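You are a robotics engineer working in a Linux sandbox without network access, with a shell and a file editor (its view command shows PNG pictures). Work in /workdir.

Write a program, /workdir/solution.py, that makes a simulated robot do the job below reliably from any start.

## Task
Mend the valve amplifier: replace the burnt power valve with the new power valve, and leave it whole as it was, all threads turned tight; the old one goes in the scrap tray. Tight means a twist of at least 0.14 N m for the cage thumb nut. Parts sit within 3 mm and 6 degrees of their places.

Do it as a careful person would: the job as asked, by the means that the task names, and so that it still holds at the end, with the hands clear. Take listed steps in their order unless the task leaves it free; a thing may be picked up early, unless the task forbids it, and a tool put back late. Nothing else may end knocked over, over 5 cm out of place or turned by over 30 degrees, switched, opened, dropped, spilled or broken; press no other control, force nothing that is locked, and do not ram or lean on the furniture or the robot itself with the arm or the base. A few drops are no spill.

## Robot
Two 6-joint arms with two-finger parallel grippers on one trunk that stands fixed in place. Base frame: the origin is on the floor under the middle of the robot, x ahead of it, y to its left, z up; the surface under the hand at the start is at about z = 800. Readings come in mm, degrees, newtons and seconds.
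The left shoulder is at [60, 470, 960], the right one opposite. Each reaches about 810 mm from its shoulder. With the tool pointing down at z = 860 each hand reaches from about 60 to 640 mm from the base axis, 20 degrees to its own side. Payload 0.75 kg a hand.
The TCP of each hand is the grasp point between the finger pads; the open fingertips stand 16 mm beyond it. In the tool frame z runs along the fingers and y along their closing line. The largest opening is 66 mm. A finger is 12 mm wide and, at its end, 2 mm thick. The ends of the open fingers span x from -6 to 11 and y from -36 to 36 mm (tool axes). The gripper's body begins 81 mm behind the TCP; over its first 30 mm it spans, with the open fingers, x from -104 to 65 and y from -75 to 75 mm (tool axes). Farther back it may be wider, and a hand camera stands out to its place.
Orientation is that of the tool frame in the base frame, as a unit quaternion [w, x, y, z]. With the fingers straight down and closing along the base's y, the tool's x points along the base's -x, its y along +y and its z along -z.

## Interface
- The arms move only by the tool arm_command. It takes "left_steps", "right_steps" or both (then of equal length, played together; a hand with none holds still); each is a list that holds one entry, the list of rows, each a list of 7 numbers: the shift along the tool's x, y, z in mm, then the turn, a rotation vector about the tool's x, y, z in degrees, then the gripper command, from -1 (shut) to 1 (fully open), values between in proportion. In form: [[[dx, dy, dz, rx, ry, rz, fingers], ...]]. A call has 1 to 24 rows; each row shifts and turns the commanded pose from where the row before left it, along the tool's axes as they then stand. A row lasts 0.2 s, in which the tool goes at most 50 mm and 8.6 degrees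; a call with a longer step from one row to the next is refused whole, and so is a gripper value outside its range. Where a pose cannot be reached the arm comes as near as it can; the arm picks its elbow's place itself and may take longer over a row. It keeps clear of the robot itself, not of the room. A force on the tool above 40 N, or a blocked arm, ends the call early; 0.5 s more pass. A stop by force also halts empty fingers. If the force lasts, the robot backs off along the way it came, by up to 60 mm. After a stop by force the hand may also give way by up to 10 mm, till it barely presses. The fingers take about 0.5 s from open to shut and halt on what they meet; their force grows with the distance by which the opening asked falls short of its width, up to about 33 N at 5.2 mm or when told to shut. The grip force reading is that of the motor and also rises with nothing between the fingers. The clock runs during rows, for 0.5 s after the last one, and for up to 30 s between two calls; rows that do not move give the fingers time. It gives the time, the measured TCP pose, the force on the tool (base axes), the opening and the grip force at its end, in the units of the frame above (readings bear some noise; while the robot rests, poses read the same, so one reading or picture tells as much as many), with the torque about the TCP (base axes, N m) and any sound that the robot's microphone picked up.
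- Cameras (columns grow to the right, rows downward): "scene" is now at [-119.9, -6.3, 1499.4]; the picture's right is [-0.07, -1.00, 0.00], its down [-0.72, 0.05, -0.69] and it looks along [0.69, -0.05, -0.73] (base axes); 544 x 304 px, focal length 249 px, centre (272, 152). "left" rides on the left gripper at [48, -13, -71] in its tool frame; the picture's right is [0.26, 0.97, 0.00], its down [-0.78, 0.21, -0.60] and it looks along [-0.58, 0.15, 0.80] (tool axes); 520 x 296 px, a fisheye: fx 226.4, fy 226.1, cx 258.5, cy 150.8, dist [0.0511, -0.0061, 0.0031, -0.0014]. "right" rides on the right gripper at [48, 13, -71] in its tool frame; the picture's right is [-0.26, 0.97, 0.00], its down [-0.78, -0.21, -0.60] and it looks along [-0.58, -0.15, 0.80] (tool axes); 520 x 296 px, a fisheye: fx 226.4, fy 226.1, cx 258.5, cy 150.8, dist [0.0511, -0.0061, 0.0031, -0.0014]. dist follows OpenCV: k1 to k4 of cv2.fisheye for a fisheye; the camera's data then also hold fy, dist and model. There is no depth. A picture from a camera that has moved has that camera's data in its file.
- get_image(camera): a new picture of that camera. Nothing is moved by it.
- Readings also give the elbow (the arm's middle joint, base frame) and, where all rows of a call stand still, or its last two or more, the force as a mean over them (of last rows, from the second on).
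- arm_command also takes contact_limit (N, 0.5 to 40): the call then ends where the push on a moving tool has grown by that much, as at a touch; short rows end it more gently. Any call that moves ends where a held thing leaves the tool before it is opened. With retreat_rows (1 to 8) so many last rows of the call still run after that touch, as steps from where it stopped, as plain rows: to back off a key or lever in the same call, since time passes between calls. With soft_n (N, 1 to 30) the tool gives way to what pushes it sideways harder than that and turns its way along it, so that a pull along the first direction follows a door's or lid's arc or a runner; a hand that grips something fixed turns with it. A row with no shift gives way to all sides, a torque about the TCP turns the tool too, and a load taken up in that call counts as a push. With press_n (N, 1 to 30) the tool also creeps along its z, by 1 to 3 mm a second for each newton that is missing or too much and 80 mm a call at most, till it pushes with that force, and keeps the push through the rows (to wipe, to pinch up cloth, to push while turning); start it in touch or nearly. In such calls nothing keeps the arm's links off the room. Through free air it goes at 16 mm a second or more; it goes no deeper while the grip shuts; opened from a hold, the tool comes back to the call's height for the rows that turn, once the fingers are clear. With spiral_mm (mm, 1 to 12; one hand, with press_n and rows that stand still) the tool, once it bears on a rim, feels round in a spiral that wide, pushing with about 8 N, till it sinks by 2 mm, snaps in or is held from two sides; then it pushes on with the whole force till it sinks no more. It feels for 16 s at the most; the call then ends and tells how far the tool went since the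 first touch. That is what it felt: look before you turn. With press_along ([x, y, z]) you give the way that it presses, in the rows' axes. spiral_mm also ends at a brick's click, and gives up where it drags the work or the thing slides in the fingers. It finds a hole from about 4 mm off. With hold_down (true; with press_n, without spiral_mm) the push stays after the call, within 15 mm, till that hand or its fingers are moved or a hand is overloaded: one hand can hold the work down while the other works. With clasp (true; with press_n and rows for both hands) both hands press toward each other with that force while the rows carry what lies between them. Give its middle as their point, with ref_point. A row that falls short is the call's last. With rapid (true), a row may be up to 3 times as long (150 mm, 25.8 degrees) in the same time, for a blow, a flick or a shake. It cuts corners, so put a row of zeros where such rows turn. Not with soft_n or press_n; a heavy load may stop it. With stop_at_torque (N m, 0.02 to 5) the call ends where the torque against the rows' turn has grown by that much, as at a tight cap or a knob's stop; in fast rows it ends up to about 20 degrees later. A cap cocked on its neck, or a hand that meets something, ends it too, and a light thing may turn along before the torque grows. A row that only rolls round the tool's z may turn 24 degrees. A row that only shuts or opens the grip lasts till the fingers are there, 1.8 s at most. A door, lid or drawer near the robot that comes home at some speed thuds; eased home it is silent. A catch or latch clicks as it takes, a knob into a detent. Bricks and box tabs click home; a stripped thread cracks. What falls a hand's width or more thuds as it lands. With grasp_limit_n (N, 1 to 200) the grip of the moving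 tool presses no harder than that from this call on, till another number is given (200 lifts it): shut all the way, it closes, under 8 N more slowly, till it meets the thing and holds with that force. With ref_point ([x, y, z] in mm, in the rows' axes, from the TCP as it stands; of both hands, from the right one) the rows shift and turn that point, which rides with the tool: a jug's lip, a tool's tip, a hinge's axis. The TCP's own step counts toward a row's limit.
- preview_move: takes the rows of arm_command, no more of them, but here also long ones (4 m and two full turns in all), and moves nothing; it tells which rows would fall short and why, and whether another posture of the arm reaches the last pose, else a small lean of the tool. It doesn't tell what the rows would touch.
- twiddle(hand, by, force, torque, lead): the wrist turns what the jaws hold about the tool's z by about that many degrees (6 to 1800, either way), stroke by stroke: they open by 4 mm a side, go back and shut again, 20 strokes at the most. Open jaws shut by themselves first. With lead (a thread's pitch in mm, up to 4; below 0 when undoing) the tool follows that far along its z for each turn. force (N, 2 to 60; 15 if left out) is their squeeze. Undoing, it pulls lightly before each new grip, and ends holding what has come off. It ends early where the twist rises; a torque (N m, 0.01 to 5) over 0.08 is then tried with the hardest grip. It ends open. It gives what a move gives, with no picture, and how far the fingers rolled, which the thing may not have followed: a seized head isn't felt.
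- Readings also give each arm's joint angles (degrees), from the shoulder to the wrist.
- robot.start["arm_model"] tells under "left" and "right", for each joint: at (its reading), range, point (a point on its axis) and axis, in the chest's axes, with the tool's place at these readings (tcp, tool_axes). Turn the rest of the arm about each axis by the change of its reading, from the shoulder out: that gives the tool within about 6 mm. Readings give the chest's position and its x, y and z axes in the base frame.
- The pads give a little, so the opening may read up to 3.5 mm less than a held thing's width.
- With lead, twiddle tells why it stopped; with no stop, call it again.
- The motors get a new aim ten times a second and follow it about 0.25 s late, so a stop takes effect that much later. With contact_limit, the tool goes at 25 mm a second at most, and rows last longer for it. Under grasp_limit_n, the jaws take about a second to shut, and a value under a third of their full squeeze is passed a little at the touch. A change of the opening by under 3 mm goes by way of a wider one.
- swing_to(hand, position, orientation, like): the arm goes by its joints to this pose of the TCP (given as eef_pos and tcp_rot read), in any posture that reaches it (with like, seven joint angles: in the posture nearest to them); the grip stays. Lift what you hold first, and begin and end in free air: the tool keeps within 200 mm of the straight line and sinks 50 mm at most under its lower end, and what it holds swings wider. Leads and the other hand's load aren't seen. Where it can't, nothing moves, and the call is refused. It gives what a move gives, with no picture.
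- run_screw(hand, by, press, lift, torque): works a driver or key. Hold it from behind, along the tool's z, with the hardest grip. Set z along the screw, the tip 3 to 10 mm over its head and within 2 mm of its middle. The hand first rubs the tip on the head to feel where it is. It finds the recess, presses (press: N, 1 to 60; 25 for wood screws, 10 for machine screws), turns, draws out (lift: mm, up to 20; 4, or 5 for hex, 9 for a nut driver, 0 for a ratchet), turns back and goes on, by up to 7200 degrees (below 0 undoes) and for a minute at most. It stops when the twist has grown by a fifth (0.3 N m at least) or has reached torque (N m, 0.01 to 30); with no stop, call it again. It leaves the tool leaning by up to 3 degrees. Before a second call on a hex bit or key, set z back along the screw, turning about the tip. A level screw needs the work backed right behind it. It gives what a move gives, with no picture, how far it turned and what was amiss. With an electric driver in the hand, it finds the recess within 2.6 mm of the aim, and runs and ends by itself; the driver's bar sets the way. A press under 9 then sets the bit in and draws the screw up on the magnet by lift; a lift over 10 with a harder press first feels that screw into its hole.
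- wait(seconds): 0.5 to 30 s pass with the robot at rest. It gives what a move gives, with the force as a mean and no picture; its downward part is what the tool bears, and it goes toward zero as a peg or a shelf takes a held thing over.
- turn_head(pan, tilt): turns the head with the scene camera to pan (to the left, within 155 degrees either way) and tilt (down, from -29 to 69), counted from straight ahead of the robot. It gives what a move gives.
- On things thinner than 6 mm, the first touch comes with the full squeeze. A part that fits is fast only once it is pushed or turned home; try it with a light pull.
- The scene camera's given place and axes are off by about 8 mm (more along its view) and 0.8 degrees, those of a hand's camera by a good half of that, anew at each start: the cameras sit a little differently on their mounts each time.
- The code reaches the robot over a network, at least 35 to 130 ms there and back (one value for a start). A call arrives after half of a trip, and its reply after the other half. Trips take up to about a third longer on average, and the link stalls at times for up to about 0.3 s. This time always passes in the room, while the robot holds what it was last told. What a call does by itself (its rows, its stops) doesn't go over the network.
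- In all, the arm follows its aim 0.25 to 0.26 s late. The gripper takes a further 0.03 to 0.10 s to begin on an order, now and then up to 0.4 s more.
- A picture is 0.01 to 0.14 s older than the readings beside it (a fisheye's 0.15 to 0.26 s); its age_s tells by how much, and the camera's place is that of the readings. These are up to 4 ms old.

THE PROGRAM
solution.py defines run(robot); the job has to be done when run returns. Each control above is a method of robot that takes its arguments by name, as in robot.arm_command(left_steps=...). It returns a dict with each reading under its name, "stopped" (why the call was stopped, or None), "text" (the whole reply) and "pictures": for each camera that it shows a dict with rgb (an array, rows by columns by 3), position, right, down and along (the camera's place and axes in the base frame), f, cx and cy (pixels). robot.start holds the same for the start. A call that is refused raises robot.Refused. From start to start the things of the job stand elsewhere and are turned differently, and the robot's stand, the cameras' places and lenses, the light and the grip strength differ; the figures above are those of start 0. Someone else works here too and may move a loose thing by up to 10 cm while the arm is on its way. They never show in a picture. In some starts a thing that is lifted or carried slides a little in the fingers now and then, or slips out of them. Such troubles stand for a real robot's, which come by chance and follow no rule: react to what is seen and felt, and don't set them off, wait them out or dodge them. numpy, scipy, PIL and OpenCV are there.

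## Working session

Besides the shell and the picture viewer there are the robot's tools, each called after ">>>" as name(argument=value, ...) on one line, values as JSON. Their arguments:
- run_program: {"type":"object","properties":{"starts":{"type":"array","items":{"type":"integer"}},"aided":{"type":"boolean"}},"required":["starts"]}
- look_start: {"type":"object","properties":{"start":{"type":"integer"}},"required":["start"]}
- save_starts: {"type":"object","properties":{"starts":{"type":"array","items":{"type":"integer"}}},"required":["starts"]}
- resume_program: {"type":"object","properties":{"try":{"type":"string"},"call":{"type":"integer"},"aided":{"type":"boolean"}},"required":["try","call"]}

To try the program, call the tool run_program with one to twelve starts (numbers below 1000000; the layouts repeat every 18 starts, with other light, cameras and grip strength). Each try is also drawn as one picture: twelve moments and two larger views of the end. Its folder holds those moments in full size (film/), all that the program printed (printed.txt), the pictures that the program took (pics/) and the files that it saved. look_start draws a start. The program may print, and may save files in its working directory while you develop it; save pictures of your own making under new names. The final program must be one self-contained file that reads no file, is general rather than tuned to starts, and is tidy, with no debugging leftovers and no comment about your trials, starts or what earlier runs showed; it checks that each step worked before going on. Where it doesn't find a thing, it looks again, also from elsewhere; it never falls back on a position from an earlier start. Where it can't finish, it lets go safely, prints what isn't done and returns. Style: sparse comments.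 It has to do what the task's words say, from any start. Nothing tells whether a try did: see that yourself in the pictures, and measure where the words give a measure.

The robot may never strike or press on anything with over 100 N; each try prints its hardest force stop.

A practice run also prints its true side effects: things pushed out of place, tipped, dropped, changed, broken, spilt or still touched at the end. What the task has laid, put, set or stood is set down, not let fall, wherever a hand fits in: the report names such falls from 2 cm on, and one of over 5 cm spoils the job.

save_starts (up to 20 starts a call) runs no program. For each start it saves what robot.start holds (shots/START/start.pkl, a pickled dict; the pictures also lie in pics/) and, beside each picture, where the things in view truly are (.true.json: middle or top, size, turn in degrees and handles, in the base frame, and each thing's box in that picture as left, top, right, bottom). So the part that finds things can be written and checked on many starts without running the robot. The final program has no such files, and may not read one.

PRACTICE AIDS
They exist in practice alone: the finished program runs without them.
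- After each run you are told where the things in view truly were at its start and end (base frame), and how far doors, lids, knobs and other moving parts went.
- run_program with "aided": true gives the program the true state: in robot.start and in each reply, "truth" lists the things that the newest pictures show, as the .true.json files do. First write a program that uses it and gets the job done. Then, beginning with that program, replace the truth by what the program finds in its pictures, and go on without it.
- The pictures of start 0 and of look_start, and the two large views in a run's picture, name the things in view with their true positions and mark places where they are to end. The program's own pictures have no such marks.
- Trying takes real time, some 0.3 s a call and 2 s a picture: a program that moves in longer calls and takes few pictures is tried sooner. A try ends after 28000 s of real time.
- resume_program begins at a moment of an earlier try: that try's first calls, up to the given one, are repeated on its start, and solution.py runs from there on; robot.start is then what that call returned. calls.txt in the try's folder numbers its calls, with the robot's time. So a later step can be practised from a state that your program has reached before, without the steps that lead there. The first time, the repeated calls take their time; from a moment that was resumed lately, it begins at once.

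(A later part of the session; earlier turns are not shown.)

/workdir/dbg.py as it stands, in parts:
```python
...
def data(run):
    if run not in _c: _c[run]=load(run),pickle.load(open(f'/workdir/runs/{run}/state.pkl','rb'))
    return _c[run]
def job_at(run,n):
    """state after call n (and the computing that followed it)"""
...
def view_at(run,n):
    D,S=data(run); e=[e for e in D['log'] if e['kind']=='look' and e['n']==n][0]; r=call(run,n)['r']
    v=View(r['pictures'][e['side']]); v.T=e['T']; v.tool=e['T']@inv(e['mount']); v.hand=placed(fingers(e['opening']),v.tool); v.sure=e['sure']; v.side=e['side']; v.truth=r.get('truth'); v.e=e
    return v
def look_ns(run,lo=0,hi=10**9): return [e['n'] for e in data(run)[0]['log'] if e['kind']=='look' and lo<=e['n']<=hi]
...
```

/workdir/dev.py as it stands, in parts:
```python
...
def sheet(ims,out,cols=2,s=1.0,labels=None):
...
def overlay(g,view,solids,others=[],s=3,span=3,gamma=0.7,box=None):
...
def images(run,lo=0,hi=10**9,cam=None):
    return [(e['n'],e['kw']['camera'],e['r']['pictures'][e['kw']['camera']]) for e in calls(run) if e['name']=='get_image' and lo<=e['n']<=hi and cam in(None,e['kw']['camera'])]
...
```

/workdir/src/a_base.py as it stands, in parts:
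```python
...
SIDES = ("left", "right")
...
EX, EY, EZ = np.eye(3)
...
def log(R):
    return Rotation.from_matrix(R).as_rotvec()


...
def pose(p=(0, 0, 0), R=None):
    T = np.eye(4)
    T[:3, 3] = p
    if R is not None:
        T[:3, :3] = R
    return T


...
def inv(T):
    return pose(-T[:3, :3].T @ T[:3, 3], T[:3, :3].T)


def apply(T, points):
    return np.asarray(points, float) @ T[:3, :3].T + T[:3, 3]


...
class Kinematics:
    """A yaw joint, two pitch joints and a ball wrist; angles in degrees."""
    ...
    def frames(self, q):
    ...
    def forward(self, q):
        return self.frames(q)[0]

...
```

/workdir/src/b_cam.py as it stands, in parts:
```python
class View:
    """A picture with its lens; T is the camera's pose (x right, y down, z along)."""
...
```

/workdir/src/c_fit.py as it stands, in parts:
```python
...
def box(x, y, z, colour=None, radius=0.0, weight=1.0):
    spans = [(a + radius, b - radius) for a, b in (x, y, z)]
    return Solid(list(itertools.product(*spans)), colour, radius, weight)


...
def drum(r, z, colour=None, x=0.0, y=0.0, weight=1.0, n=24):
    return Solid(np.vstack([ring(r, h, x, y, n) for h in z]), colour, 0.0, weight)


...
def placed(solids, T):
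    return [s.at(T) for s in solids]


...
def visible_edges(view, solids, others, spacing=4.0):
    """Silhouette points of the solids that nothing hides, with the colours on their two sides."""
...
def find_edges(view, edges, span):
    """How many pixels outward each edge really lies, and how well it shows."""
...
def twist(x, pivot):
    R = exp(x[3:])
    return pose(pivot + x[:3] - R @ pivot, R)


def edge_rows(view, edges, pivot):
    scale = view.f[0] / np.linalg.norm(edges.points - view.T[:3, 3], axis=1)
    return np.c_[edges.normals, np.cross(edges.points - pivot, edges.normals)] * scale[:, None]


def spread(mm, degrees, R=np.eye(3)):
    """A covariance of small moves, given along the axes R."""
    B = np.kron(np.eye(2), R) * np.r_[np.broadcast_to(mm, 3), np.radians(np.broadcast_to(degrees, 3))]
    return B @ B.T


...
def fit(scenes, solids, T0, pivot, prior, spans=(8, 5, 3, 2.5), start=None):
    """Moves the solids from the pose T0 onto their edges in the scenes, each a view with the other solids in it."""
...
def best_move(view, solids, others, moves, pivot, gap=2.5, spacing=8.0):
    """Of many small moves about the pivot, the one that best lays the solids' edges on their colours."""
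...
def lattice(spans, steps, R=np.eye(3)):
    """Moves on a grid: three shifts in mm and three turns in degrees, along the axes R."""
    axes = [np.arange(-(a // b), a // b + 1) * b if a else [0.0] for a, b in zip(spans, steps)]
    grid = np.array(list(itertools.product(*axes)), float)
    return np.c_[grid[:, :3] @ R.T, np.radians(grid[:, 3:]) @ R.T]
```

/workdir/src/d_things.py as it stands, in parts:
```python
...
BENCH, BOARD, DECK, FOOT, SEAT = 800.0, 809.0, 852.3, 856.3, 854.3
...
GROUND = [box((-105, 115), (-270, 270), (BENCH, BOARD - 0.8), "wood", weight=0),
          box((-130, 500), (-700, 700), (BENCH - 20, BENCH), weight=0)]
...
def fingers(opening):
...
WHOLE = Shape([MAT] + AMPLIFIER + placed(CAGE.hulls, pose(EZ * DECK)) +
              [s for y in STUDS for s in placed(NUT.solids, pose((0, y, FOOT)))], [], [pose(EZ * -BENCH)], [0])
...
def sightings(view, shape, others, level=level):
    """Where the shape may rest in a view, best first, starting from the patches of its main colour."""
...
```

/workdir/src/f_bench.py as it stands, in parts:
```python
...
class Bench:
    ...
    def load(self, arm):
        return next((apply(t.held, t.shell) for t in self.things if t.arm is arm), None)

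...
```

```bash
cd /workdir && for s in 0 2 17; do grep ' look ' runs/018_start$s/notes.txt | awk '{printf "%s%s/%s ", ($4=="True"?"":"!"), $5, $6}'; echo; echo; done; cat > bundle0.py <<'EOF'
from dbg import *
from multiprocessing import Pool
def one(run):
    out=[]; D,S=data(run); calls_={e['n']:e for e in D['log'] if e['kind']=='call'}
    for n in look_ns(run):
        v=view_at(run,n); eye=v.T[:3,3].copy()
        best=None
        for moves in (None,((9,9,9,2,2,0),(3,3,3,1,1,1))):
            st=None if moves is None else best_move(v,WHOLE.solids,GROUND+v.hand,lattice(*moves,v.T[:3,:3]),eye,3)[0]
            f=fit([(v,GROUND+v.hand)],WHOLE.solids,np.eye(4),eye,spread(6,2),(8,6,4,3,2.5,2.5),st)
            if best is None or f.count>best.count: best=f
            if f.share>0.7: break
        f=best
        out.append(dict(n=n,side=v.side,q=v.e['q'],T=inv(f.T)@v.T,cov=f.cov,count=f.count,share=f.share,e=v.e))
    j=job_at(run,n)
    class R: start=D['start']
    F=[(e['kw']['camera'],e['r']) for e in D['log'] if e['kind']=='call' and e['name']=='get_image' and e['n']<8]
    return dict(run=run,views=out,arms={a.side:dict(shoulder=a.kin.shoulder,sign=a.kin.sign,mount=a.nominal_mount,stand=a.nominal_stand,errors=a.errors) for a in j.arms})
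if __name__=='__main__':
    R=Pool(2).map(one,[f'018_start{s}' for s in (0,2,17)]); pickle.dump(R,open('tmp/bundle.pkl','wb'))
    for r in R: print(' '.join(f"{v['count']}/{v['share']:.2f}" for v in r['views']))
EOF
time python3 bundle0.py
```

```text
261/0.83 214/0.78 194/0.76 247/0.8 251/0.87 234/0.88 243/0.86 232/0.84 191/0.84 242/0.83 225/0.79 209/0.78 173/0.8 237/0.81 236/0.81 217/0.85 248/0.88 237/0.98 223/0.79 263/0.86 237/0.86 273/0.86 276/0.86 286/0.92 248/0.85 244/0.79 241/0.83 215/0.75 151/0.66 208/0.77 195/0.73 202/0.72 156/0.73 204/0.72 146/0.58 208/0.77 247/0.85 183/0.73 229/0.84 217/0.76 209/0.89 247/0.84 290/0.9 229/0.81 229/0.78 172/0.75 256/0.86 238/0.81 201/0.73 224/0.78 217/0.83 216/0.75 221/0.73 241/0.8 239/0.79 232/0.85 199/0.85 249/0.81 228/0.83 225/0.8 216/0.74 162/0.81 180/0.78 212/0.79 167/0.73 235/0.84 225/0.78 230/0.82 159/0.8 218/0.76 299/0.84 236/0.81 250/0.87 205/0.77 178/0.77 261/0.93 259/0.86 268/0.91 260/0.77 280/0.86 216/0.68 295/0.87 280/0.85 168/0.72 150/0.72 245/0.76 201/0.68 267/0.77 249/0.82 265/0.9 173/0.73 203/0.74 276/0.82 226/0.82 282/0.83 255/0.86 251/0.79 215/0.9 188/0.68 204/0.87 208/0.79 229/0.92 245/0.91 229/0.9 201/0.76 180/0.66 139/0.48 210/0.75 192/0.73 219/0.71 162/0.66 171/0.87 203/0.8 196/0.81 294/0.95 246/0.8 110/0.54 227/0.77 206/0.8 315/0.95 213/0.86 191/0.71 158/0.65 162/0.64 

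205/0.76 263/0.81 266/0.83 220/0.77 246/0.88 281/0.93 228/0.88 230/0.84 227/0.86 176/0.8 237/0.8 247/0.83 236/0.86 241/0.84 241/0.79 258/0.87 216/0.76 253/0.86 189/0.77 249/0.9 232/0.8 225/0.75 223/0.74 232/0.95 233/0.8 154/0.75 227/0.77 206/0.76 221/0.77 191/0.74 204/0.75 212/0.81 246/0.85 284/0.93 254/0.87 243/0.78 195/0.71 196/0.71 204/0.72 146/0.69 217/0.81 189/0.76 150/0.61 261/0.84 244/0.88 203/0.75 203/0.77 277/0.87 249/0.84 288/0.85 226/0.88 258/0.91 246/0.82 243/0.84 217/0.83 212/0.8 235/0.84 234/0.81 251/0.85 204/0.89 250/0.87 211/0.85 244/0.88 168/0.75 163/0.71 291/0.87 267/0.84 258/0.79 259/0.91 252/0.88 221/0.84 245/0.91 243/0.84 269/0.87 258/0.81 164/0.62 302/0.89 294/0.81 262/0.94 247/0.86 239/0.85 208/0.72 293/0.92 289/0.88 267/0.85 252/0.85 158/0.62 280/0.82 258/0.8 228/0.85 233/0.87 214/0.9 145/0.64 265/0.9 255/0.89 207/0.74 209/0.74 258/0.83 211/0.67 189/0.8 252/0.84 209/0.82 129/0.59 165/0.74 229/0.77 210/0.77 136/0.55 221/0.71 196/0.74 128/0.54 186/0.83 180/0.88 232/0.83 296/0.88 267/0.94 191/0.69 193/0.66 122/0.68 230/0.85 190/0.74 137/0.62 237/0.78 126/0.56 282/0.84 

195/0.72 219/0.78 235/0.77 201/0.79 179/0.84 243/0.79 254/0.85 285/0.89 219/0.84 272/0.78 249/0.84 240/0.9 254/0.87 291/0.93 253/0.81 231/0.84 243/0.78 247/0.84 234/0.78 210/0.77 224/0.78 209/0.73 205/0.72 208/0.73 160/0.73 217/0.8 133/0.53 201/0.77 200/0.75 211/0.78 279/0.86 267/0.81 298/0.81 289/0.9 250/0.86 235/0.87 168/0.73 231/0.77 239/0.79 236/0.8 195/0.81 256/0.83 198/0.72 230/0.76 198/0.7 238/0.73 237/0.82 263/0.82 228/0.78 247/0.86 200/0.83 175/0.76 223/0.8 206/0.73 237/0.83 254/0.89 199/0.71 215/0.78 177/0.85 181/0.74 284/0.82 217/0.83 212/0.86 246/0.88 152/0.74 270/0.84 264/0.77 245/0.88 218/0.83 216/0.85 170/0.66 217/0.8 165/0.65 186/0.79 201/0.73 150/0.73 212/0.79 250/0.93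 223/0.86 223/0.87 257/0.9 170/0.8 235/0.8 224/0.79 199/0.87 136/0.8 193/0.73 195/0.73 106/0.56 283/0.85 223/0.83 246/0.91 205/0.73 224/0.7 198/0.68 188/0.76 206/0.67 140/0.81 187/0.8 156/0.68 238/0.74 229/0.76 202/0.82 196/0.79 151/0.58 231/0.75 189/0.78 174/0.82 181/0.62 222/0.83 261/0.89 213/0.83 207/0.86 213/0.79 228/0.78 177/0.65 167/0.85 159/0.73 207/0.79 274/0.84 230/0.78 114/0.63 216/0.7 191/0.74 

261/0.83 227/0.80 261/0.83 242/0.78 255/0.88 229/0.86 246/0.87 232/0.84 270/0.89 240/0.82 225/0.79 210/0.79 254/0.88 233/0.80 229/0.80 267/0.88 251/0.88 239/0.98 267/0.86 262/0.87 272/0.88 275/0.86 278/0.86 287/0.92 248/0.85 242/0.78 240/0.82 219/0.76 230/0.77 209/0.76 195/0.73 199/0.72 230/0.80 205/0.71 189/0.60 213/0.79 248/0.86 251/0.81 235/0.83 188/0.71 215/0.90 254/0.86 286/0.90 239/0.80 236/0.82 230/0.75 252/0.84 242/0.78 209/0.75 232/0.77 248/0.89 215/0.75 218/0.71 241/0.80 228/0.78 229/0.84 205/0.86 248/0.80 228/0.83 225/0.80 222/0.74 220/0.80 233/0.81 213/0.79 226/0.79 241/0.85 226/0.80 228/0.82 219/0.86 277/0.89 299/0.84 233/0.80 249/0.87 201/0.75 255/0.92 262/0.94 277/0.92 270/0.92 265/0.80 282/0.86 264/0.77 299/0.88 284/0.86 214/0.83 217/0.82 242/0.75 240/0.76 262/0.76 253/0.83 262/0.90 255/0.83 289/0.85 295/0.88 247/0.83 281/0.83 261/0.87 252/0.79 215/0.90 232/0.79 251/0.85 221/0.75 228/0.92 244/0.91 228/0.90 203/0.77 178/0.70 190/0.61 211/0.75 200/0.76 221/0.72 164/0.63 232/0.91 281/0.88 262/0.85 293/0.94 244/0.80 161/0.65 231/0.78 214/0.80 320/0.97 214/0.86 192/0.72 157/0.65 164/0.65
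250/0.79 266/0.82 270/0.84 223/0.79 248/0.90 285/0.94 229/0.88 231/0.86 229/0.87 252/0.86 247/0.83 248/0.83 248/0.84 242/0.85 241/0.75 255/0.87 213/0.75 253/0.85 229/0.83 248/0.88 235/0.81 241/0.74 224/0.77 241/0.96 232/0.81 210/0.74 234/0.80 204/0.75 221/0.78 192/0.74 229/0.77 240/0.79 251/0.87 279/0.91 253/0.87 241/0.77 194/0.72 192/0.71 197/0.70 215/0.77 217/0.81 190/0.76 186/0.61 266/0.85 242/0.88 204/0.75 203/0.77 283/0.88 280/0.89 293/0.86 287/0.91 251/0.90 249/0.82 240/0.83 287/0.85 208/0.80 236/0.84 222/0.80 273/0.86 204/0.89 242/0.85 212/0.85 244/0.89 222/0.78 241/0.81 291/0.87 268/0.84 272/0.81 260/0.91 251/0.87 261/0.93 243/0.90 243/0.84 272/0.87 259/0.80 293/0.84 298/0.87 295/0.81 261/0.94 299/0.94 241/0.85 301/0.81 291/0.90 288/0.88 273/0.87 275/0.88 249/0.77 280/0.83 261/0.81 228/0.85 235/0.88 212/0.89 233/0.80 251/0.86 249/0.89 232/0.77 205/0.73 261/0.85 208/0.68 260/0.84 249/0.84 208/0.82 201/0.70 174/0.77 227/0.79 211/0.77 220/0.72 226/0.72 198/0.74 220/0.70 225/0.91 221/0.82 249/0.84 294/0.87 272/0.95 199/0.72 186/0.64 211/0.86 233/0.86 191/0.73 154/0.65 232/0.78 185/0.73 285/0.85
190/0.71 220/0.79 236/0.78 204/0.78 255/0.88 243/0.78 252/0.85 286/0.90 292/0.90 271/0.79 248/0.83 241/0.90 255/0.87 292/0.94 251/0.79 238/0.82 244/0.78 249/0.84 241/0.80 212/0.78 226/0.79 193/0.71 205/0.71 202/0.70 172/0.74 216/0.79 192/0.60 201/0.78 221/0.78 213/0.78 278/0.86 261/0.79 294/0.81 291/0.92 251/0.87 232/0.87 237/0.78 238/0.80 239/0.80 232/0.79 259/0.80 259/0.80 199/0.73 232/0.77 191/0.69 235/0.73 208/0.75 262/0.83 235/0.79 247/0.87 244/0.86 225/0.77 221/0.79 193/0.70 260/0.84 256/0.89 239/0.76 216/0.77 204/0.86 208/0.77 286/0.81 218/0.84 208/0.86 244/0.87 225/0.82 270/0.85 265/0.77 247/0.89 223/0.85 214/0.85 234/0.80 217/0.80 183/0.69 186/0.79 201/0.72 215/0.79 217/0.78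 249/0.92 219/0.85 223/0.87 256/0.89 242/0.85 233/0.80 223/0.80 197/0.86 187/0.81 189/0.72 199/0.74 167/0.71 282/0.85 225/0.84 245/0.91 203/0.74 223/0.73 200/0.69 190/0.78 222/0.70 207/0.89 251/0.85 223/0.74 235/0.73 228/0.77 201/0.83 197/0.79 187/0.70 233/0.75 192/0.79 194/0.85 184/0.64 265/0.87 269/0.90 208/0.82 206/0.85 200/0.78 228/0.78 170/0.67 211/0.88 222/0.80 197/0.75 274/0.84 225/0.78 143/0.64 216/0.71 187/0.72
real	0m34.927s
user	0m50.382s
sys	0m1.139s
```

```bash
cd /workdir && python3 - <<'EOF'
from dbg import *
I=images('018_start3',cam='scene')
sheet([p['rgb'] for n,c,p in I[:4]],'a.png',2,1.4)
for n,c,p in I:
    v=View(p); print(v.cast,[(round(s,2),T[:3,3],T[0,0]) for s,T in sightings(v,WHOLE,[],lambda p:BENCH)][:3])
EOF
```

```text
[ 4.81 -0.05  0.05] []
[ 4.79 -0.04  0.04] []
[ 4.85 -0.06  0.05] []
[ 4.82 -0.06  0.05] []
[ 4.84 -0.05  0.05] []
```

View /workdir/tmp/a.png

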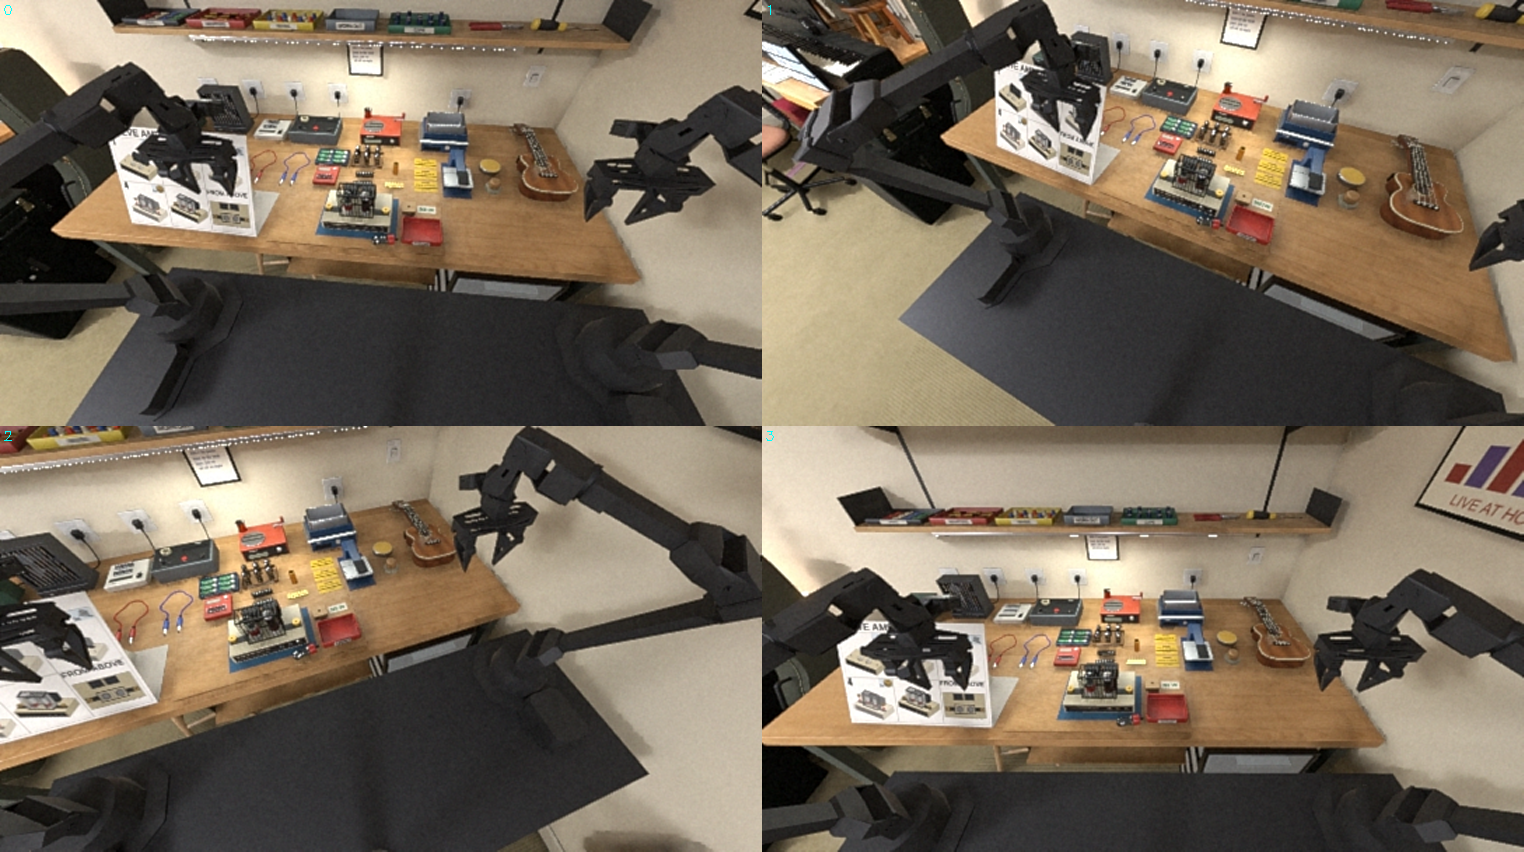

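```bash
cd /workdir && cat > bundle.py <<'EOF'
from dbg import *
from scipy.optimize import least_squares
R=pickle.load(open('tmp/bundle.pkl','rb'))
class M: pass
def kin_of(a):
    k=Kinematics.__new__(Kinematics); k.shoulder=a['shoulder']; k.sign=a['sign']; return k
def torques(k,q,com=(0,0,-130),m=(1.2,1.0,1.0)):
    T,P,A=k.frames(q)
    c=[(P[1]+P[2])/2,(P[2]+P[3])/2,apply(T,com)]
    out=np.zeros(6)
    for i in range(6):
        for j in range(3):
            if j>=(0,0,1,2,2,2)[i]: out[i]+=A[i]@np.cross(c[j]-P[i],-EZ)*m[j]*9.81e-3
    return out
def solve(r,side,feat,prior,verbose=True):
    a=r['arms'][side]; k=kin_of(a); V=[v for v in r['views'] if v['side']==side and v['share']>0.66]
    F=np.array([feat(k,v['q'],V[max(i-1,0)]['q']) for i,v in enumerate(V)])  # n,6,m
    L=[np.linalg.cholesky(np.linalg.inv(v['cov']+spread(0.3,0.08))).T for v in V]
    def cams(x):
        S=twist(x[6:12],EZ*DECK)@a['stand']; Mo=twist(x[12:18],a['mount'][:3,3])@a['mount']
        return [S@k.forward(v['q']+x[:6]+f@x[18:])@Mo for v,f in zip(V,F)],Mo
    sig=np.r_[[3]*6,[20]*3,[0.01,0.01,0.05],[5]*3,[0.01]*3,prior]
    def res(x):
        C,_=cams(x)
        return np.concatenate([l@np.r_[c[:3,3]-v['T'][:3,3],log(c[:3,:3]@v['T'][:3,:3].T)] for c,v,l in zip(C,V,L)]+[x/sig])
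    s=least_squares(res,np.r_[a['errors'],np.zeros(len(prior))],loss='soft_l1',f_scale=2,x_scale=sig)
    C,Mo=cams(s.x); d=np.array([(c@inv(Mo))[:3,3]-(v['T']@inv(Mo))[:3,3] for c,v in zip(C,V)]); an=np.array([np.degrees(log(c[:3,:3]@v['T'][:3,:3].T)) for c,v in zip(C,V)])
    # error at the amplifier as the camera sees it
    e=np.array([apply(c@inv(v['T']),(0,0,870))-(0,0,870) for c,v in zip(C,V)])
    if verbose: print(r['run'],side,len(V),'cost %.0f'%s.cost,'tcp',d.std(0),'ang',an.std(0),'amp',e.std(0),'| z',s.x[:6],'|',s.x[18:])
    return s,V,F,k
if __name__=='__main__':
    def f0(k,q,p): return np.zeros((6,0))
    def f1(k,q,p): return np.diag(torques(k,q))[:,1:5]
    def f2(k,q,p): t=torques(k,q); return np.c_[np.diag(t)[:,1:5],np.diag(np.tanh(t/0.1))[:,2:5]]
    def f3(k,q,p): return np.c_[f1(k,q,p),np.diag(np.sign(q-p))]
    def f4(k,q,p): return np.c_[f1(k,q,p),np.diag(q/100)]
    for f,n in ((f0,0),(f1,4),(f2,7),(f3,10),(f4,10)):
        for r in R:
            for side in SIDES: solve(r,side,f,[3]*n)
        print()
EOF
time python3 bundle.py
```

```text
018_start0 left 61 cost 111 tcp [0.93 0.53 0.56] ang [0.17 0.33 0.1 ] amp [0.51 0.36 0.56] | z [-0.91  0.21  0.15  0.35  1.05 -1.85] | []
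018_start0 right 57 cost 110 tcp [0.88 0.48 0.74] ang [0.15 0.34 0.09] amp [0.44 0.35 0.68] | z [ 0.11 -0.53  0.1  -1.55 -0.89 -0.34] | []
018_start2 left 61 cost 153 tcp [1.08 0.61 0.67] ang [0.2  0.36 0.12] amp [0.62 0.57 0.5 ] | z [-1.85  0.47 -0.39  6.92 -1.56  1.61] | []
018_start2 right 60 cost 101 tcp [0.84 0.56 0.47] ang [0.16 0.24 0.11] amp [0.45 0.4  0.51] | z [-0.03 -0.2  -0.08  0.    1.97 -2.47] | []
018_start17 left 61 cost 101 tcp [1.01 0.56 0.65] ang [0.2  0.37 0.07] amp [0.43 0.28 0.58] | z [ 1.28  0.65 -0.12 -1.97  1.39  3.87] | []
018_start17 right 60 cost 80 tcp [0.9  0.51 0.52] ang [0.17 0.28 0.08] amp [0.42 0.28 0.55] | z [ 0.85  0.06 -0.1  -1.53  1.47 -2.26] | []

018_start0 left 61 cost 110 tcp [0.94 0.53 0.56] ang [0.17 0.34 0.1 ] amp [0.51 0.36 0.56] | z [-0.91  0.26  0.09  0.35  1.03 -1.85] | [0.   0.02 0.15 0.07]
018_start0 right 57 cost 109 tcp [0.87 0.48 0.73] ang [0.15 0.34 0.09] amp [0.43 0.35 0.7 ] | z [ 0.11 -0.57 -0.18 -1.55 -0.91 -0.34] | [ 0.    0.07  0.05 -0.05]
018_start2 left 61 cost 152 tcp [1.08 0.61 0.66] ang [0.2  0.36 0.12] amp [0.62 0.57 0.5 ] | z [-1.85  0.65 -0.35  6.91 -1.57  1.62] | [-0.   -0.01  0.14  0.14]
018_start2 right 60 cost 99 tcp [0.84 0.56 0.46] ang [0.16 0.24 0.11] amp [0.44 0.4  0.5 ] | z [-0.03 -0.17 -0.4   0.    1.97 -2.46] | [-0.01  0.07 -0.01 -0.16]
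018_start17 left 61 cost 100 tcp [1.01 0.57 0.65] ang [0.2  0.37 0.07] amp [0.43 0.28 0.57] | z [ 1.28  0.75 -0.14 -1.98  1.38  3.88] | [-0.    0.    0.08 -0.03]
018_start17 right 60 cost 79 tcp [0.88 0.54 0.5 ] ang [0.17 0.28 0.08] amp [0.42 0.28 0.54] | z [ 0.86  0.01 -0.14 -1.54  1.46 -2.26] | [ 0.01  0.02  0.09 -0.03]

018_start0 left 61 cost 110 tcp [0.94 0.53 0.56] ang [0.17 0.34 0.1 ] amp [0.51 0.36 0.56] | z [-0.91  0.26  0.05  0.35  1.03 -1.85] | [ 0.    0.02  0.15  0.01  0.05 -0.    0.02]
018_start0 right 57 cost 106 tcp [0.86 0.5  0.72] ang [0.14 0.34 0.09] amp [0.41 0.37 0.68] | z [ 0.12 -0.49 -0.15 -1.55 -0.94 -0.33] | [ 0.    0.11  0.28  0.3  -0.15 -0.06 -0.09]
018_start2 left 61 cost 151 tcp [1.08 0.61 0.66] ang [0.2  0.36 0.12] amp [0.62 0.56 0.5 ] | z [-1.85  0.68 -0.19  6.91 -1.57  1.62] | [-0.   -0.    0.25  0.18 -0.19 -0.03 -0.01]
018_start2 right 60 cost 99 tcp [0.83 0.56 0.46] ang [0.16 0.24 0.11] amp [0.44 0.4  0.51] | z [-0.03 -0.18 -0.19  0.    1.97 -2.46] | [-0.01  0.07 -0.04 -0.19 -0.19  0.01  0.01]
018_start17 left 61 cost 99 tcp [1.   0.57 0.64] ang [0.2  0.37 0.07] amp [0.41 0.28 0.57] | z [ 1.28  0.71 -0.06 -1.98  1.39  3.88] | [-0.   -0.   -0.02  0.06 -0.06  0.03 -0.03]
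018_start17 right 60 cost 79 tcp [0.88 0.54 0.49] ang [0.17 0.28 0.08] amp [0.41 0.28 0.54] | z [ 0.86 -0.02 -0.06 -1.54  1.46 -2.26] | [ 0.01  0.02  0.04  0.04 -0.06  0.02 -0.02]

018_start0 left 61 cost 107 tcp [0.96 0.53 0.57] ang [0.17 0.33 0.1 ] amp [0.52 0.33 0.55] | z [-0.91  0.27  0.09  0.35  1.03 -1.85] | [ 0.    0.02  0.17  0.05 -0.01  0.   -0.    0.02 -0.01  0.  ]
018_start0 right 57 cost 103 tcp [0.87 0.47 0.68] ang [0.15 0.33 0.09] amp [0.42 0.33 0.68] | z [ 0.11 -0.43 -0.22 -1.55 -0.93 -0.34] | [-0.    0.08  0.12  0.01  0.    0.02  0.02  0.03  0.02  0.03]
018_start2 left 61 cost 149 tcp [1.07 0.62 0.66] ang [0.2  0.36 0.12] amp [0.59 0.58 0.49] | z [-1.85  0.63 -0.35  6.9  -1.56  1.61] | [-0.   -0.01  0.19  0.15  0.    0.    0.01  0.03  0.01 -0.01]
018_start2 right 60 cost 97 tcp [0.83 0.55 0.46] ang [0.16 0.24 0.11] amp [0.44 0.37 0.51] | z [-0.03 -0.16 -0.41  0.    1.97 -2.46] | [-0.01  0.07 -0.01 -0.14 -0.    0.    0.01  0.    0.02  0.02]
018_start17 left 61 cost 100 tcp [1.   0.57 0.65] ang [0.2  0.37 0.07] amp [0.42 0.29 0.55] | z [ 1.28  0.77 -0.12 -1.98  1.38  3.88] | [-0.    0.    0.09 -0.01  0.    0.   -0.   -0.    0.   -0.  ]
018_start17 right 60 cost 77 tcp [0.87 0.53 0.49] ang [0.17 0.28 0.08] amp [0.41 0.28 0.53] | z [ 0.86  0.   -0.06 -1.54  1.46 -2.27] | [ 0.01  0.01  0.09 -0.01  0.01  0.01 -0.01  0.01 -0.02  0.  ]

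018_start0 left 61 cost 108 tcp [0.93 0.53 0.56] ang [0.17 0.34 0.1 ] amp [0.5  0.35 0.54] | z [-0.94  0.27  0.52  0.35  1.09 -1.85] | [ 0.   -0.01  0.1   0.09  0.07 -0.15 -0.19 -0.13 -0.13  0.01]
018_start0 right 57 cost 106 tcp [0.88 0.45 0.71] ang [0.14 0.34 0.08] amp [0.44 0.34 0.68] | z [ 0.3  -0.36  0.08 -1.55 -0.86 -0.36] | [ 0.02  0.04  0.03 -0.06 -0.4  -0.61 -0.3  -0.02 -0.22 -0.01]
018_start2 left 61 cost 150 tcp [1.08 0.61 0.66] ang [0.21 0.36 0.12] amp [0.6  0.56 0.52] | z [-1.88  0.4  -0.46  6.91 -1.55  1.61] | [ 0.02 -0.04  0.18  0.11  0.06 -0.13  0.16  0.1   0.03 -0.  ]
018_start2 right 60 cost 97 tcp [0.83 0.56 0.45] ang [0.15 0.24 0.11] amp [0.43 0.4  0.5 ] | z [ 0.04 -0.1  -0.83  0.01  1.85 -2.46] | [-0.    0.12  0.24 -0.12 -0.15  0.05  0.16  0.27  0.15 -0.  ]
018_start17 left 61 cost 99 tcp [1.01 0.56 0.65] ang [0.2  0.36 0.07] amp [0.43 0.29 0.55] | z [ 1.3   0.83  0.14 -1.98  1.41  3.88] | [-0.01 -0.01  0.07 -0.05 -0.05 -0.1  -0.18 -0.02 -0.1  -0.02]
018_start17 right 60 cost 76 tcp [0.88 0.53 0.48] ang [0.17 0.28 0.08] amp [0.42 0.28 0.56] | z [ 0.85  0.28 -0.43 -1.53  1.49 -2.25] | [-0.05  0.07  0.23 -0.17  0.01  0.65  0.05  0.21 -0.04  0.01]

real	1m29.381s
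user	1m45.820s
sys	0m0.059s
```

```bash
cd /workdir && cat shapefit.py | head -60; python3 - <<'EOF'
from dbg import *
run='018_start0'
ns=look_ns(run)[6:60:9]
sheet([overlay(G,view_at(run,n),WHOLE.solids,GROUND+view_at(run,n).hand,4,box=(160,70,360,230)) for n in ns[:4]],'a.png',2,1,ns)
EOF
```

```text
# joint fit of shape parameters and group poses
import numpy as np
from scipy.spatial import cKDTree
def shapefit(g,build,p,sig,groups,spans,verbose=True):
    """groups: dicts(T0,pivot,prior,x,scenes=[(view,arg,others)]); build(p,arg)->solids"""
    p=np.array(p,float); p00=p.copy(); n=len(p); free=[i for i in range(n) if sig[i]>0]
    for span in spans:
        Hs=np.diag(1/np.array(sig)[free]**2); bs=Hs@(p00-p)[free]; keep=[]; res=[]
        cache={}
        for G in groups:
            x=G.setdefault('x',np.zeros(6)); T=g['twist'](x,G['pivot'])@G['T0']; A=[];B=[];O=[];W=[]
            for view,arg,others in G['scenes']:
                if arg not in cache:
                    cache[arg]=[build(p,arg)]+[build(p+0.3*np.eye(n)[i],arg) for i in free]
                base=cache[arg][0]; body=g['placed'](base,T)
                e=g['visible_edges'](view,body,others(T) if callable(others) else others)
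                if len(e.points)==0: continue
                off,q=g['find_edges'](view,e,span); eye=view.T[:3,3]
                ray=(e.points-eye)/np.linalg.norm(e.points-eye,axis=1)[:,None]
                Jp=np.zeros((len(off),len(free)))
                for c in range(len(free)):
                    for k,s in enumerate(cache[arg][c+1]):
                        m=e.owner==k
                        if not m.any() or (s.radius==base[k].radius and np.array_equal(s.points,base[k].points)): continue
                        P,N=s.at(T).outline(eye,1.5/view.f[0])
                        if len(P)==0: continue
                        r=(P-eye)/np.linalg.norm(P-eye,axis=1)[:,None]; j=cKDTree(r).query(ray[m])[1]
                        Jp[m,c]=((r[j]-ray[m])*N[j]).sum(1)*view.f[0]/0.3*((N[j]*e.normals[m]).sum(1)>0.95)
                A.append(g['edge_rows'](view,e,G['pivot']+x[:3]));B.append(Jp);O.append(off);W.append(q*e.weight)
            if not A: continue
            A,B,O,W=np.vstack(A),np.vstack(B),np.concatenate(O),np.concatenate(W)
            w=W/(1+(O/max(0.6,span/2))**2)**2/max(1,span/3)**2
            S=np.linalg.inv(G['prior']); Hxx=A.T@(A*w[:,None])+S; Hxp=A.T@(B*w[:,None]); bx=A.T@(w*O)-S@x
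            K=np.linalg.inv(Hxx); Hs+=B.T@(B*w[:,None])-Hxp.T@K@Hxp; bs+=B.T@(w*O)-Hxp.T@K@bx
            keep.append((G,K,bx,Hxp)); res.append(O[W>0.3]); G['rms']=np.median(np.abs(O[W>0.3])) if (W>0.3).any() else 9; G['n']=(W>0.3).sum()
        d=np.linalg.solve(Hs,bs); p[free]+=d
        for G,K,bx,Hxp in keep:
            s=K@(bx-Hxp@d); G['x']=np.r_[G['x'][:3]+s[:3],g['log'](g['exp'](s[3:])@g['exp'](G['x'][3:]))]
        r=np.concatenate(res)
        if verbose: print(span,len(r),'med %.2f'%np.median(np.abs(r)),p.round(1))
    sd=np.zeros(n); sd[free]=np.sqrt(np.diag(np.linalg.inv(Hs)))
    return p,sd
```

View /workdir/tmp/a.png

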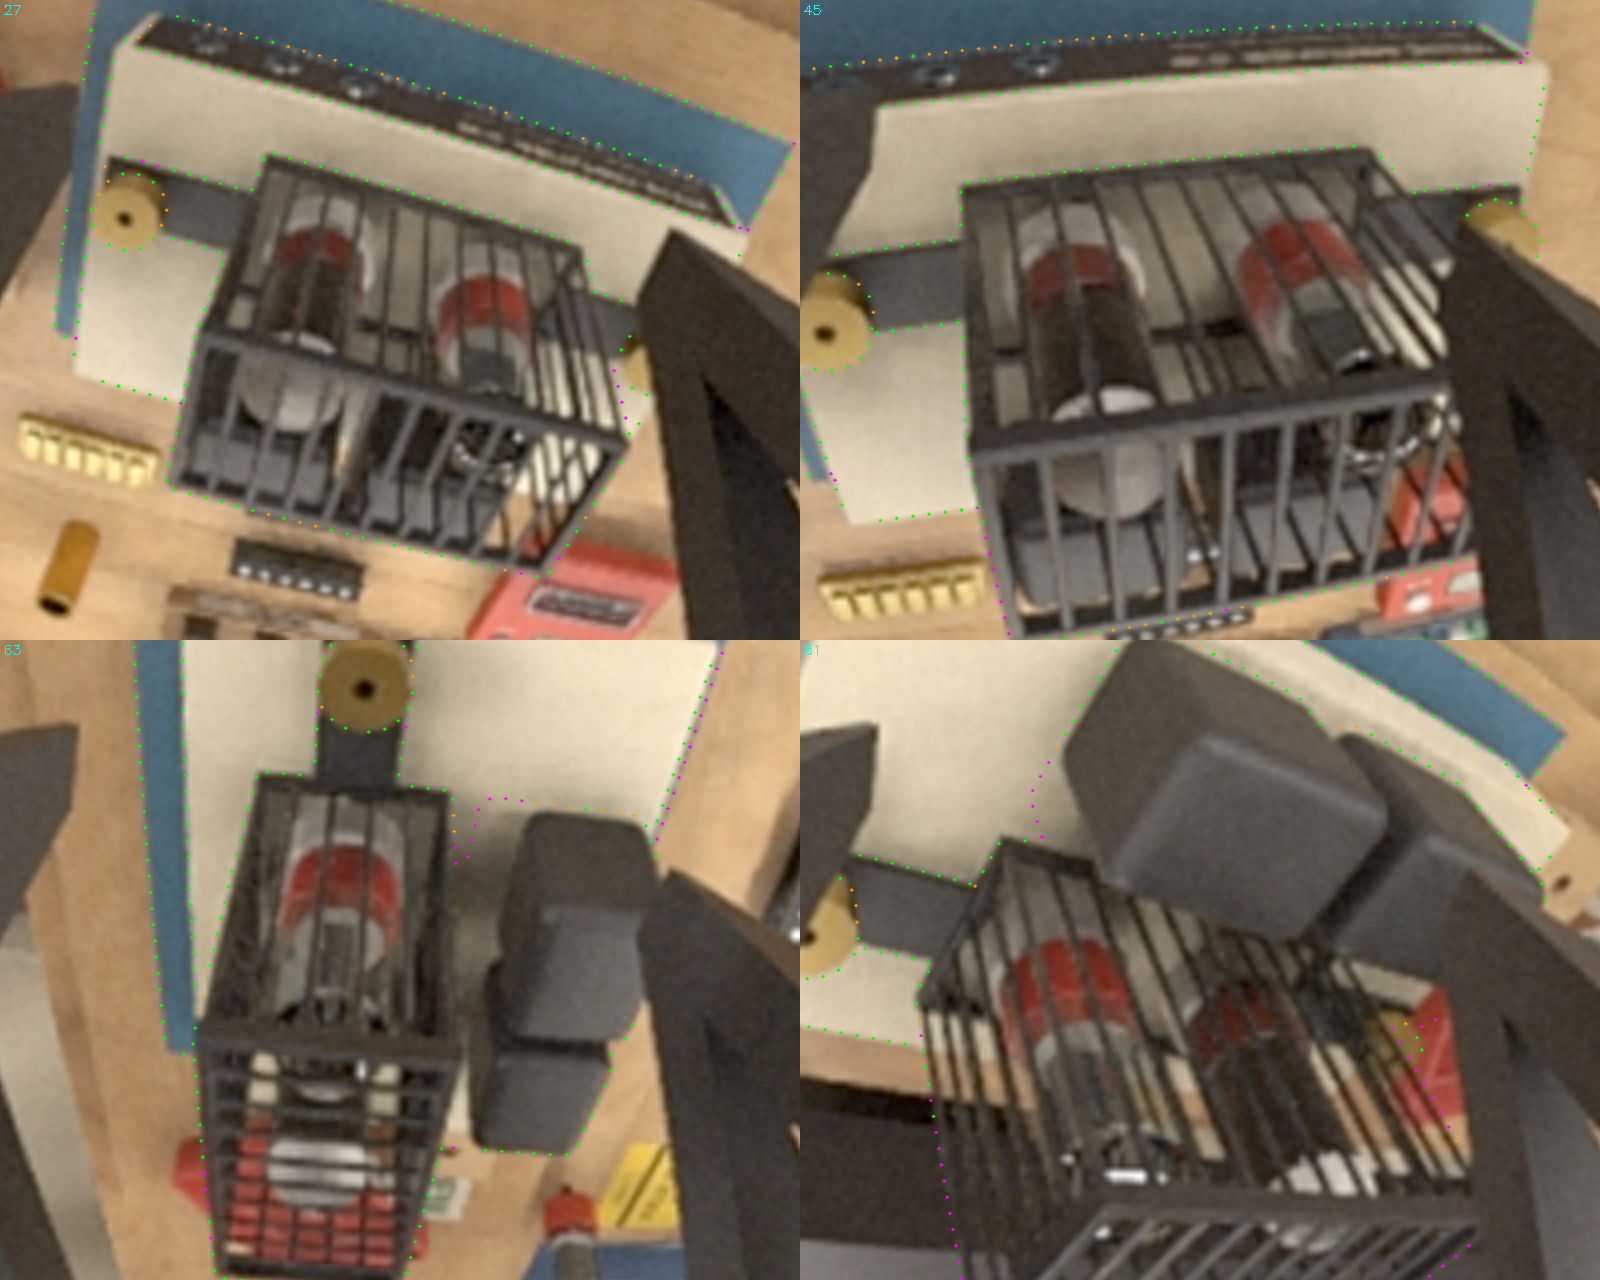

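```bash
cd /workdir && cat > bundle2.py <<'EOF'
from dbg import *
import bundle as B
from multiprocessing import Pool
P0=dict(mx0=-70.4,mx1=104.4,my=125,mz=808.4,cx0=-46.7,cx1=85.5,cy=104.5,cz0=809,deck=852.3,cr=4.5,px=-46.6,py=99.8,pz0=813.4,pz1=847.3,
        tx0=42,tx1=81.7,ty0=4.3,ty1=50,tz0=852.3,tz1=897.3,tr=5,gx=26,gy=51.8,gz0=852.3,gz1=945.9,fx=11,fy=100,fz0=852.3,fz1=856.3,nr=10.8,ny=88,nz0=860.3,nz1=870.5)
K=list(P0)
def build(p):
    class o: pass
    vars_=dict(zip(K,p)); o=type('o',(),vars_)
    return [box((o.mx0,o.mx1),(-o.my,o.my),(o.mz-0.1,o.mz),'blue'),box((o.cx0,o.cx1),(-o.cy,o.cy),(o.cz0,o.deck),'cream',o.cr),
            box((o.px,o.px+1),(-o.py,o.py),(o.pz0,o.pz1),'dark')]+[box((o.tx0,o.tx1),sorted((s*o.ty0,s*o.ty1)),(o.tz0,o.tz1),'dark',o.tr) for s in (1,-1)]+[
            box((-o.gx,o.gx),(-o.gy,o.gy),(o.gz0,o.gz1),'dark')]+[box((-o.fx,o.fx),sorted((s*51,s*o.fy)),(o.fz0,o.fz1),'dark') for s in (1,-1)]+[drum(o.nr,(o.nz0,o.nz1),'brass',0,s*o.ny) for s in (1,-1)]
GR=[box((-105,115),(-270,270),(800,806),'wood',weight=0),GROUND[1]]
TRUE={'018_start0':(355,80),'018_start2':(355,30),'018_start17':(355,-20)}
groups=[]
for r in B.R:
    for side in SIDES:
        a=dict(r['arms'][side]); s=B.solve(r,side,lambda k,q,p:np.zeros((6,0)),[],False)[0]; x=s.x.copy()
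        S=twist(x[6:12],EZ*DECK)@a['stand']; a['stand']=pose(-np.r_[TRUE[r['run']],0]); D=S@inv(a['stand']); x[6:12]=np.r_[apply(D,EZ*DECK)-EZ*DECK,log(D[:3,:3])]
        groups.append(dict(run=r['run'],side=side,a=a,x=x,k=B.kin_of(a),views=[(view_at(r['run'],v['n']),v['q']) for v in r['views'] if v['side']==side]))
def cam(g,q,x): return twist(x[6:12],EZ*DECK)@g['a']['stand']@g['k'].forward(q+x[:6])@twist(x[12:],g['a']['mount'][:3,3])@g['a']['mount']
def work(arg):
    gi,x,p,span=arg; g=groups[gi]; base=build(p); var=[build(p+0.05*e) for e in np.eye(len(p))]
    n=18+len(p); H=np.zeros((n,n)); b=np.zeros(n); res=[]
    for v,q in g['views']:
        v.T=C=cam(g,q,x); eye=C[:3,3]; J=np.zeros((6,18))
        for i in range(18):
            D=cam(g,q,x+1e-4*np.eye(18)[i])@inv(C); J[:,i]=np.r_[apply(D,eye)-eye,log(D[:3,:3])]/1e-4
        hand=placed(fingers(66),C@inv(twist(x[12:],g['a']['mount'][:3,3])@g['a']['mount']))
        e=visible_edges(v,base,GR+hand); off,qu=find_edges(v,e,span); sc=v.f[0]/np.linalg.norm(e.points-eye,axis=1)
        Jp=np.zeros((len(off),len(p)))
        for k,s in enumerate(base):
            m=e.owner==k
            if not m.any(): continue
            N=e.normals[m]; P=e.points[m]-s.radius*N; h=N@s.points.T
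            # the two corners between which each edge point lies
            top=np.argsort(-h,1)[:,:2]; A,Bb=s.points[top[:,0]],s.points[top[:,1]]
            t=np.clip(((P-A)*(Bb-A)).sum(1)/((Bb-A)**2).sum(1),0,1)[:,None]
            for c in range(len(p)):
                d=var[c][k].points-s.points; dr=var[c][k].radius-s.radius
                if dr or d.any(): Jp[m,c]=(((d[top[:,0]]*(1-t)+d[top[:,1]]*t)*N).sum(1)+dr)/0.05*sc[m]
        A=np.c_[-edge_rows(v,e,eye)@J,Jp]; w=qu/(1+(off/max(0.5,span/4))**2)**2
        H+=A.T@(A*w[:,None]); b+=A.T@(w*off); res+=[np.c_[off,qu,e.owner]]
    return H,b,np.vstack(res)
if __name__=='__main__':
    p=np.array(list(P0.values()),float); p0=p.copy(); X=[g['x'] for g in groups]; m=len(p)
    sig=np.r_[[3]*6,[0.3,0.3,0.03],[0.0001,0.0001,0.002],[5]*3,[0.01]*3]
    pool=Pool(2)
    for span in (6,5,4,4,3,3,2.5,2.5):
        out=pool.map(work,[(i,X[i],p,span) for i in range(6)])
        H=np.zeros((108+m,)*2); b=np.zeros(108+m)
        for i,(h,bb,r) in enumerate(out):
            idx=np.r_[18*i:18*i+18,108:108+m]; H[np.ix_(idx,idx)]+=h; b[idx]+=bb
        S=np.r_[np.tile(sig,6),np.full(m,1.0)]**-2.0; H+=np.diag(S); b-=S*np.r_[np.concatenate(X),p-p0]
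        d=np.linalg.solve(H,b); X=[x+d[18*i:18*i+18] for i,x in enumerate(X)]; p=p+d[108:]
        r=np.vstack([o[2] for o in out]); r=r[r[:,1]>0.3]
        print(span,len(r),'med %.3f'%np.median(np.abs(r[:,0])),np.array([np.median(np.abs(r[r[:,2]==k,0])) for k in range(10)]))
    sd=np.sqrt(np.diag(np.linalg.inv(H)))[108:]
    print(' '.join(f'{k}={a:.2f}({s:.2f})' for k,a,s in zip(K,p,sd)))
    for g,x in zip(groups,X): print(g['run'],g['side'],x[:6],x[6:9],np.degrees(x[9:12]),x[12:15],np.degrees(x[15:]))
    pickle.dump((p,X),open('tmp/bundle2.pkl','wb'))
EOF
time python3 bundle2.py
```

```text
6 92875 med 0.320 [0.2  0.36 0.38 1.   1.17 0.39 0.26 0.24 0.38 0.39]
5 92812 med 0.269 [0.19 0.27 0.36 0.36 0.37 0.33 0.2  0.2  0.34 0.35]
4 92381 med 0.261 [0.19 0.26 0.36 0.26 0.25 0.32 0.2  0.2  0.34 0.34]
4 92327 med 0.259 [0.19 0.26 0.35 0.25 0.24 0.32 0.2  0.2  0.34 0.33]
3 91456 med 0.255 [0.19 0.26 0.34 0.25 0.24 0.31 0.19 0.2  0.33 0.33]
3 91550 med 0.254 [0.19 0.26 0.34 0.25 0.23 0.31 0.2  0.2  0.33 0.33]
2.5 90598 med 0.250 [0.19 0.26 0.33 0.24 0.23 0.3  0.2  0.19 0.32 0.32]
2.5 90591 med 0.250 [0.19 0.26 0.33 0.25 0.23 0.3  0.2  0.19 0.32 0.32]
mx0=-70.30(0.05) mx1=105.30(0.08) my=125.24(0.08) mz=808.80(0.10) cx0=-45.86(0.04) cx1=85.96(0.07) cy=104.67(0.07) cz0=812.68(0.19) deck=852.44(0.16) cr=2.52(0.21) px=-46.74(0.04) py=99.88(0.10) pz0=814.74(0.13) pz1=848.07(0.11) tx0=45.95(0.07) tx1=82.31(0.07) ty0=3.86(0.10) ty1=52.19(0.07) tz0=852.37(0.17) tz1=898.96(0.16) tr=6.77(0.23) gx=25.78(0.02) gy=51.79(0.04) gz0=852.22(0.11) gz1=946.53(0.12) fx=11.02(0.04) fy=99.98(0.08) fz0=852.71(0.12) fz1=856.47(0.14) nr=10.70(0.03) ny=88.14(0.06) nz0=860.80(0.13) nz1=870.95(0.13)
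018_start0 left [-0.55 -0.04  0.15  0.38  1.06 -1.82] [ 1.68 -1.86 -0.  ] [-0.    0.   -0.28] [1.69 2.95 0.93] [0.15 0.05 0.03]
018_start0 right [ 0.79 -0.05  0.01 -1.51 -0.91  0.01] [-0.09 -0.02 -0.01] [ 0.   0.  -0.1] [-4.55  3.52  4.74] [-0.71 -0.55 -0.05]
018_start2 left [-2.02 -0.31 -0.13  7.03 -1.44  2.01] [-3.37  4.98  0.01] [-0.    0.    0.03] [ 3.06  0.29 -1.69] [ 0.08  0.01 -0.09]
018_start2 right [-0.44  0.09 -0.19  0.04  1.93 -2.37] [ 1.35  1.7  -0.01] [0.   0.   0.47] [ 1.3  -2.91  3.98] [-0.23  0.16 -0.05]
018_start17 left [ 0.25  0.37 -0.12 -1.95  1.35  3.62] [ 1.51 -2.43  0.  ] [ 0.   -0.   -0.06] [-0.03  3.73  2.44] [-0.15 -0.01 -0.17]
018_start17 right [ 0.13  0.26 -0.18 -1.51  1.47 -2.35] [ 1.96  2.78 -0.01] [-0.   -0.    0.17] [ 6.73  3.2  -9.04] [-0.11 -0.34 -0.1 ]
real	1m3.188s
user	1m30.574s
sys	0m3.725s
```

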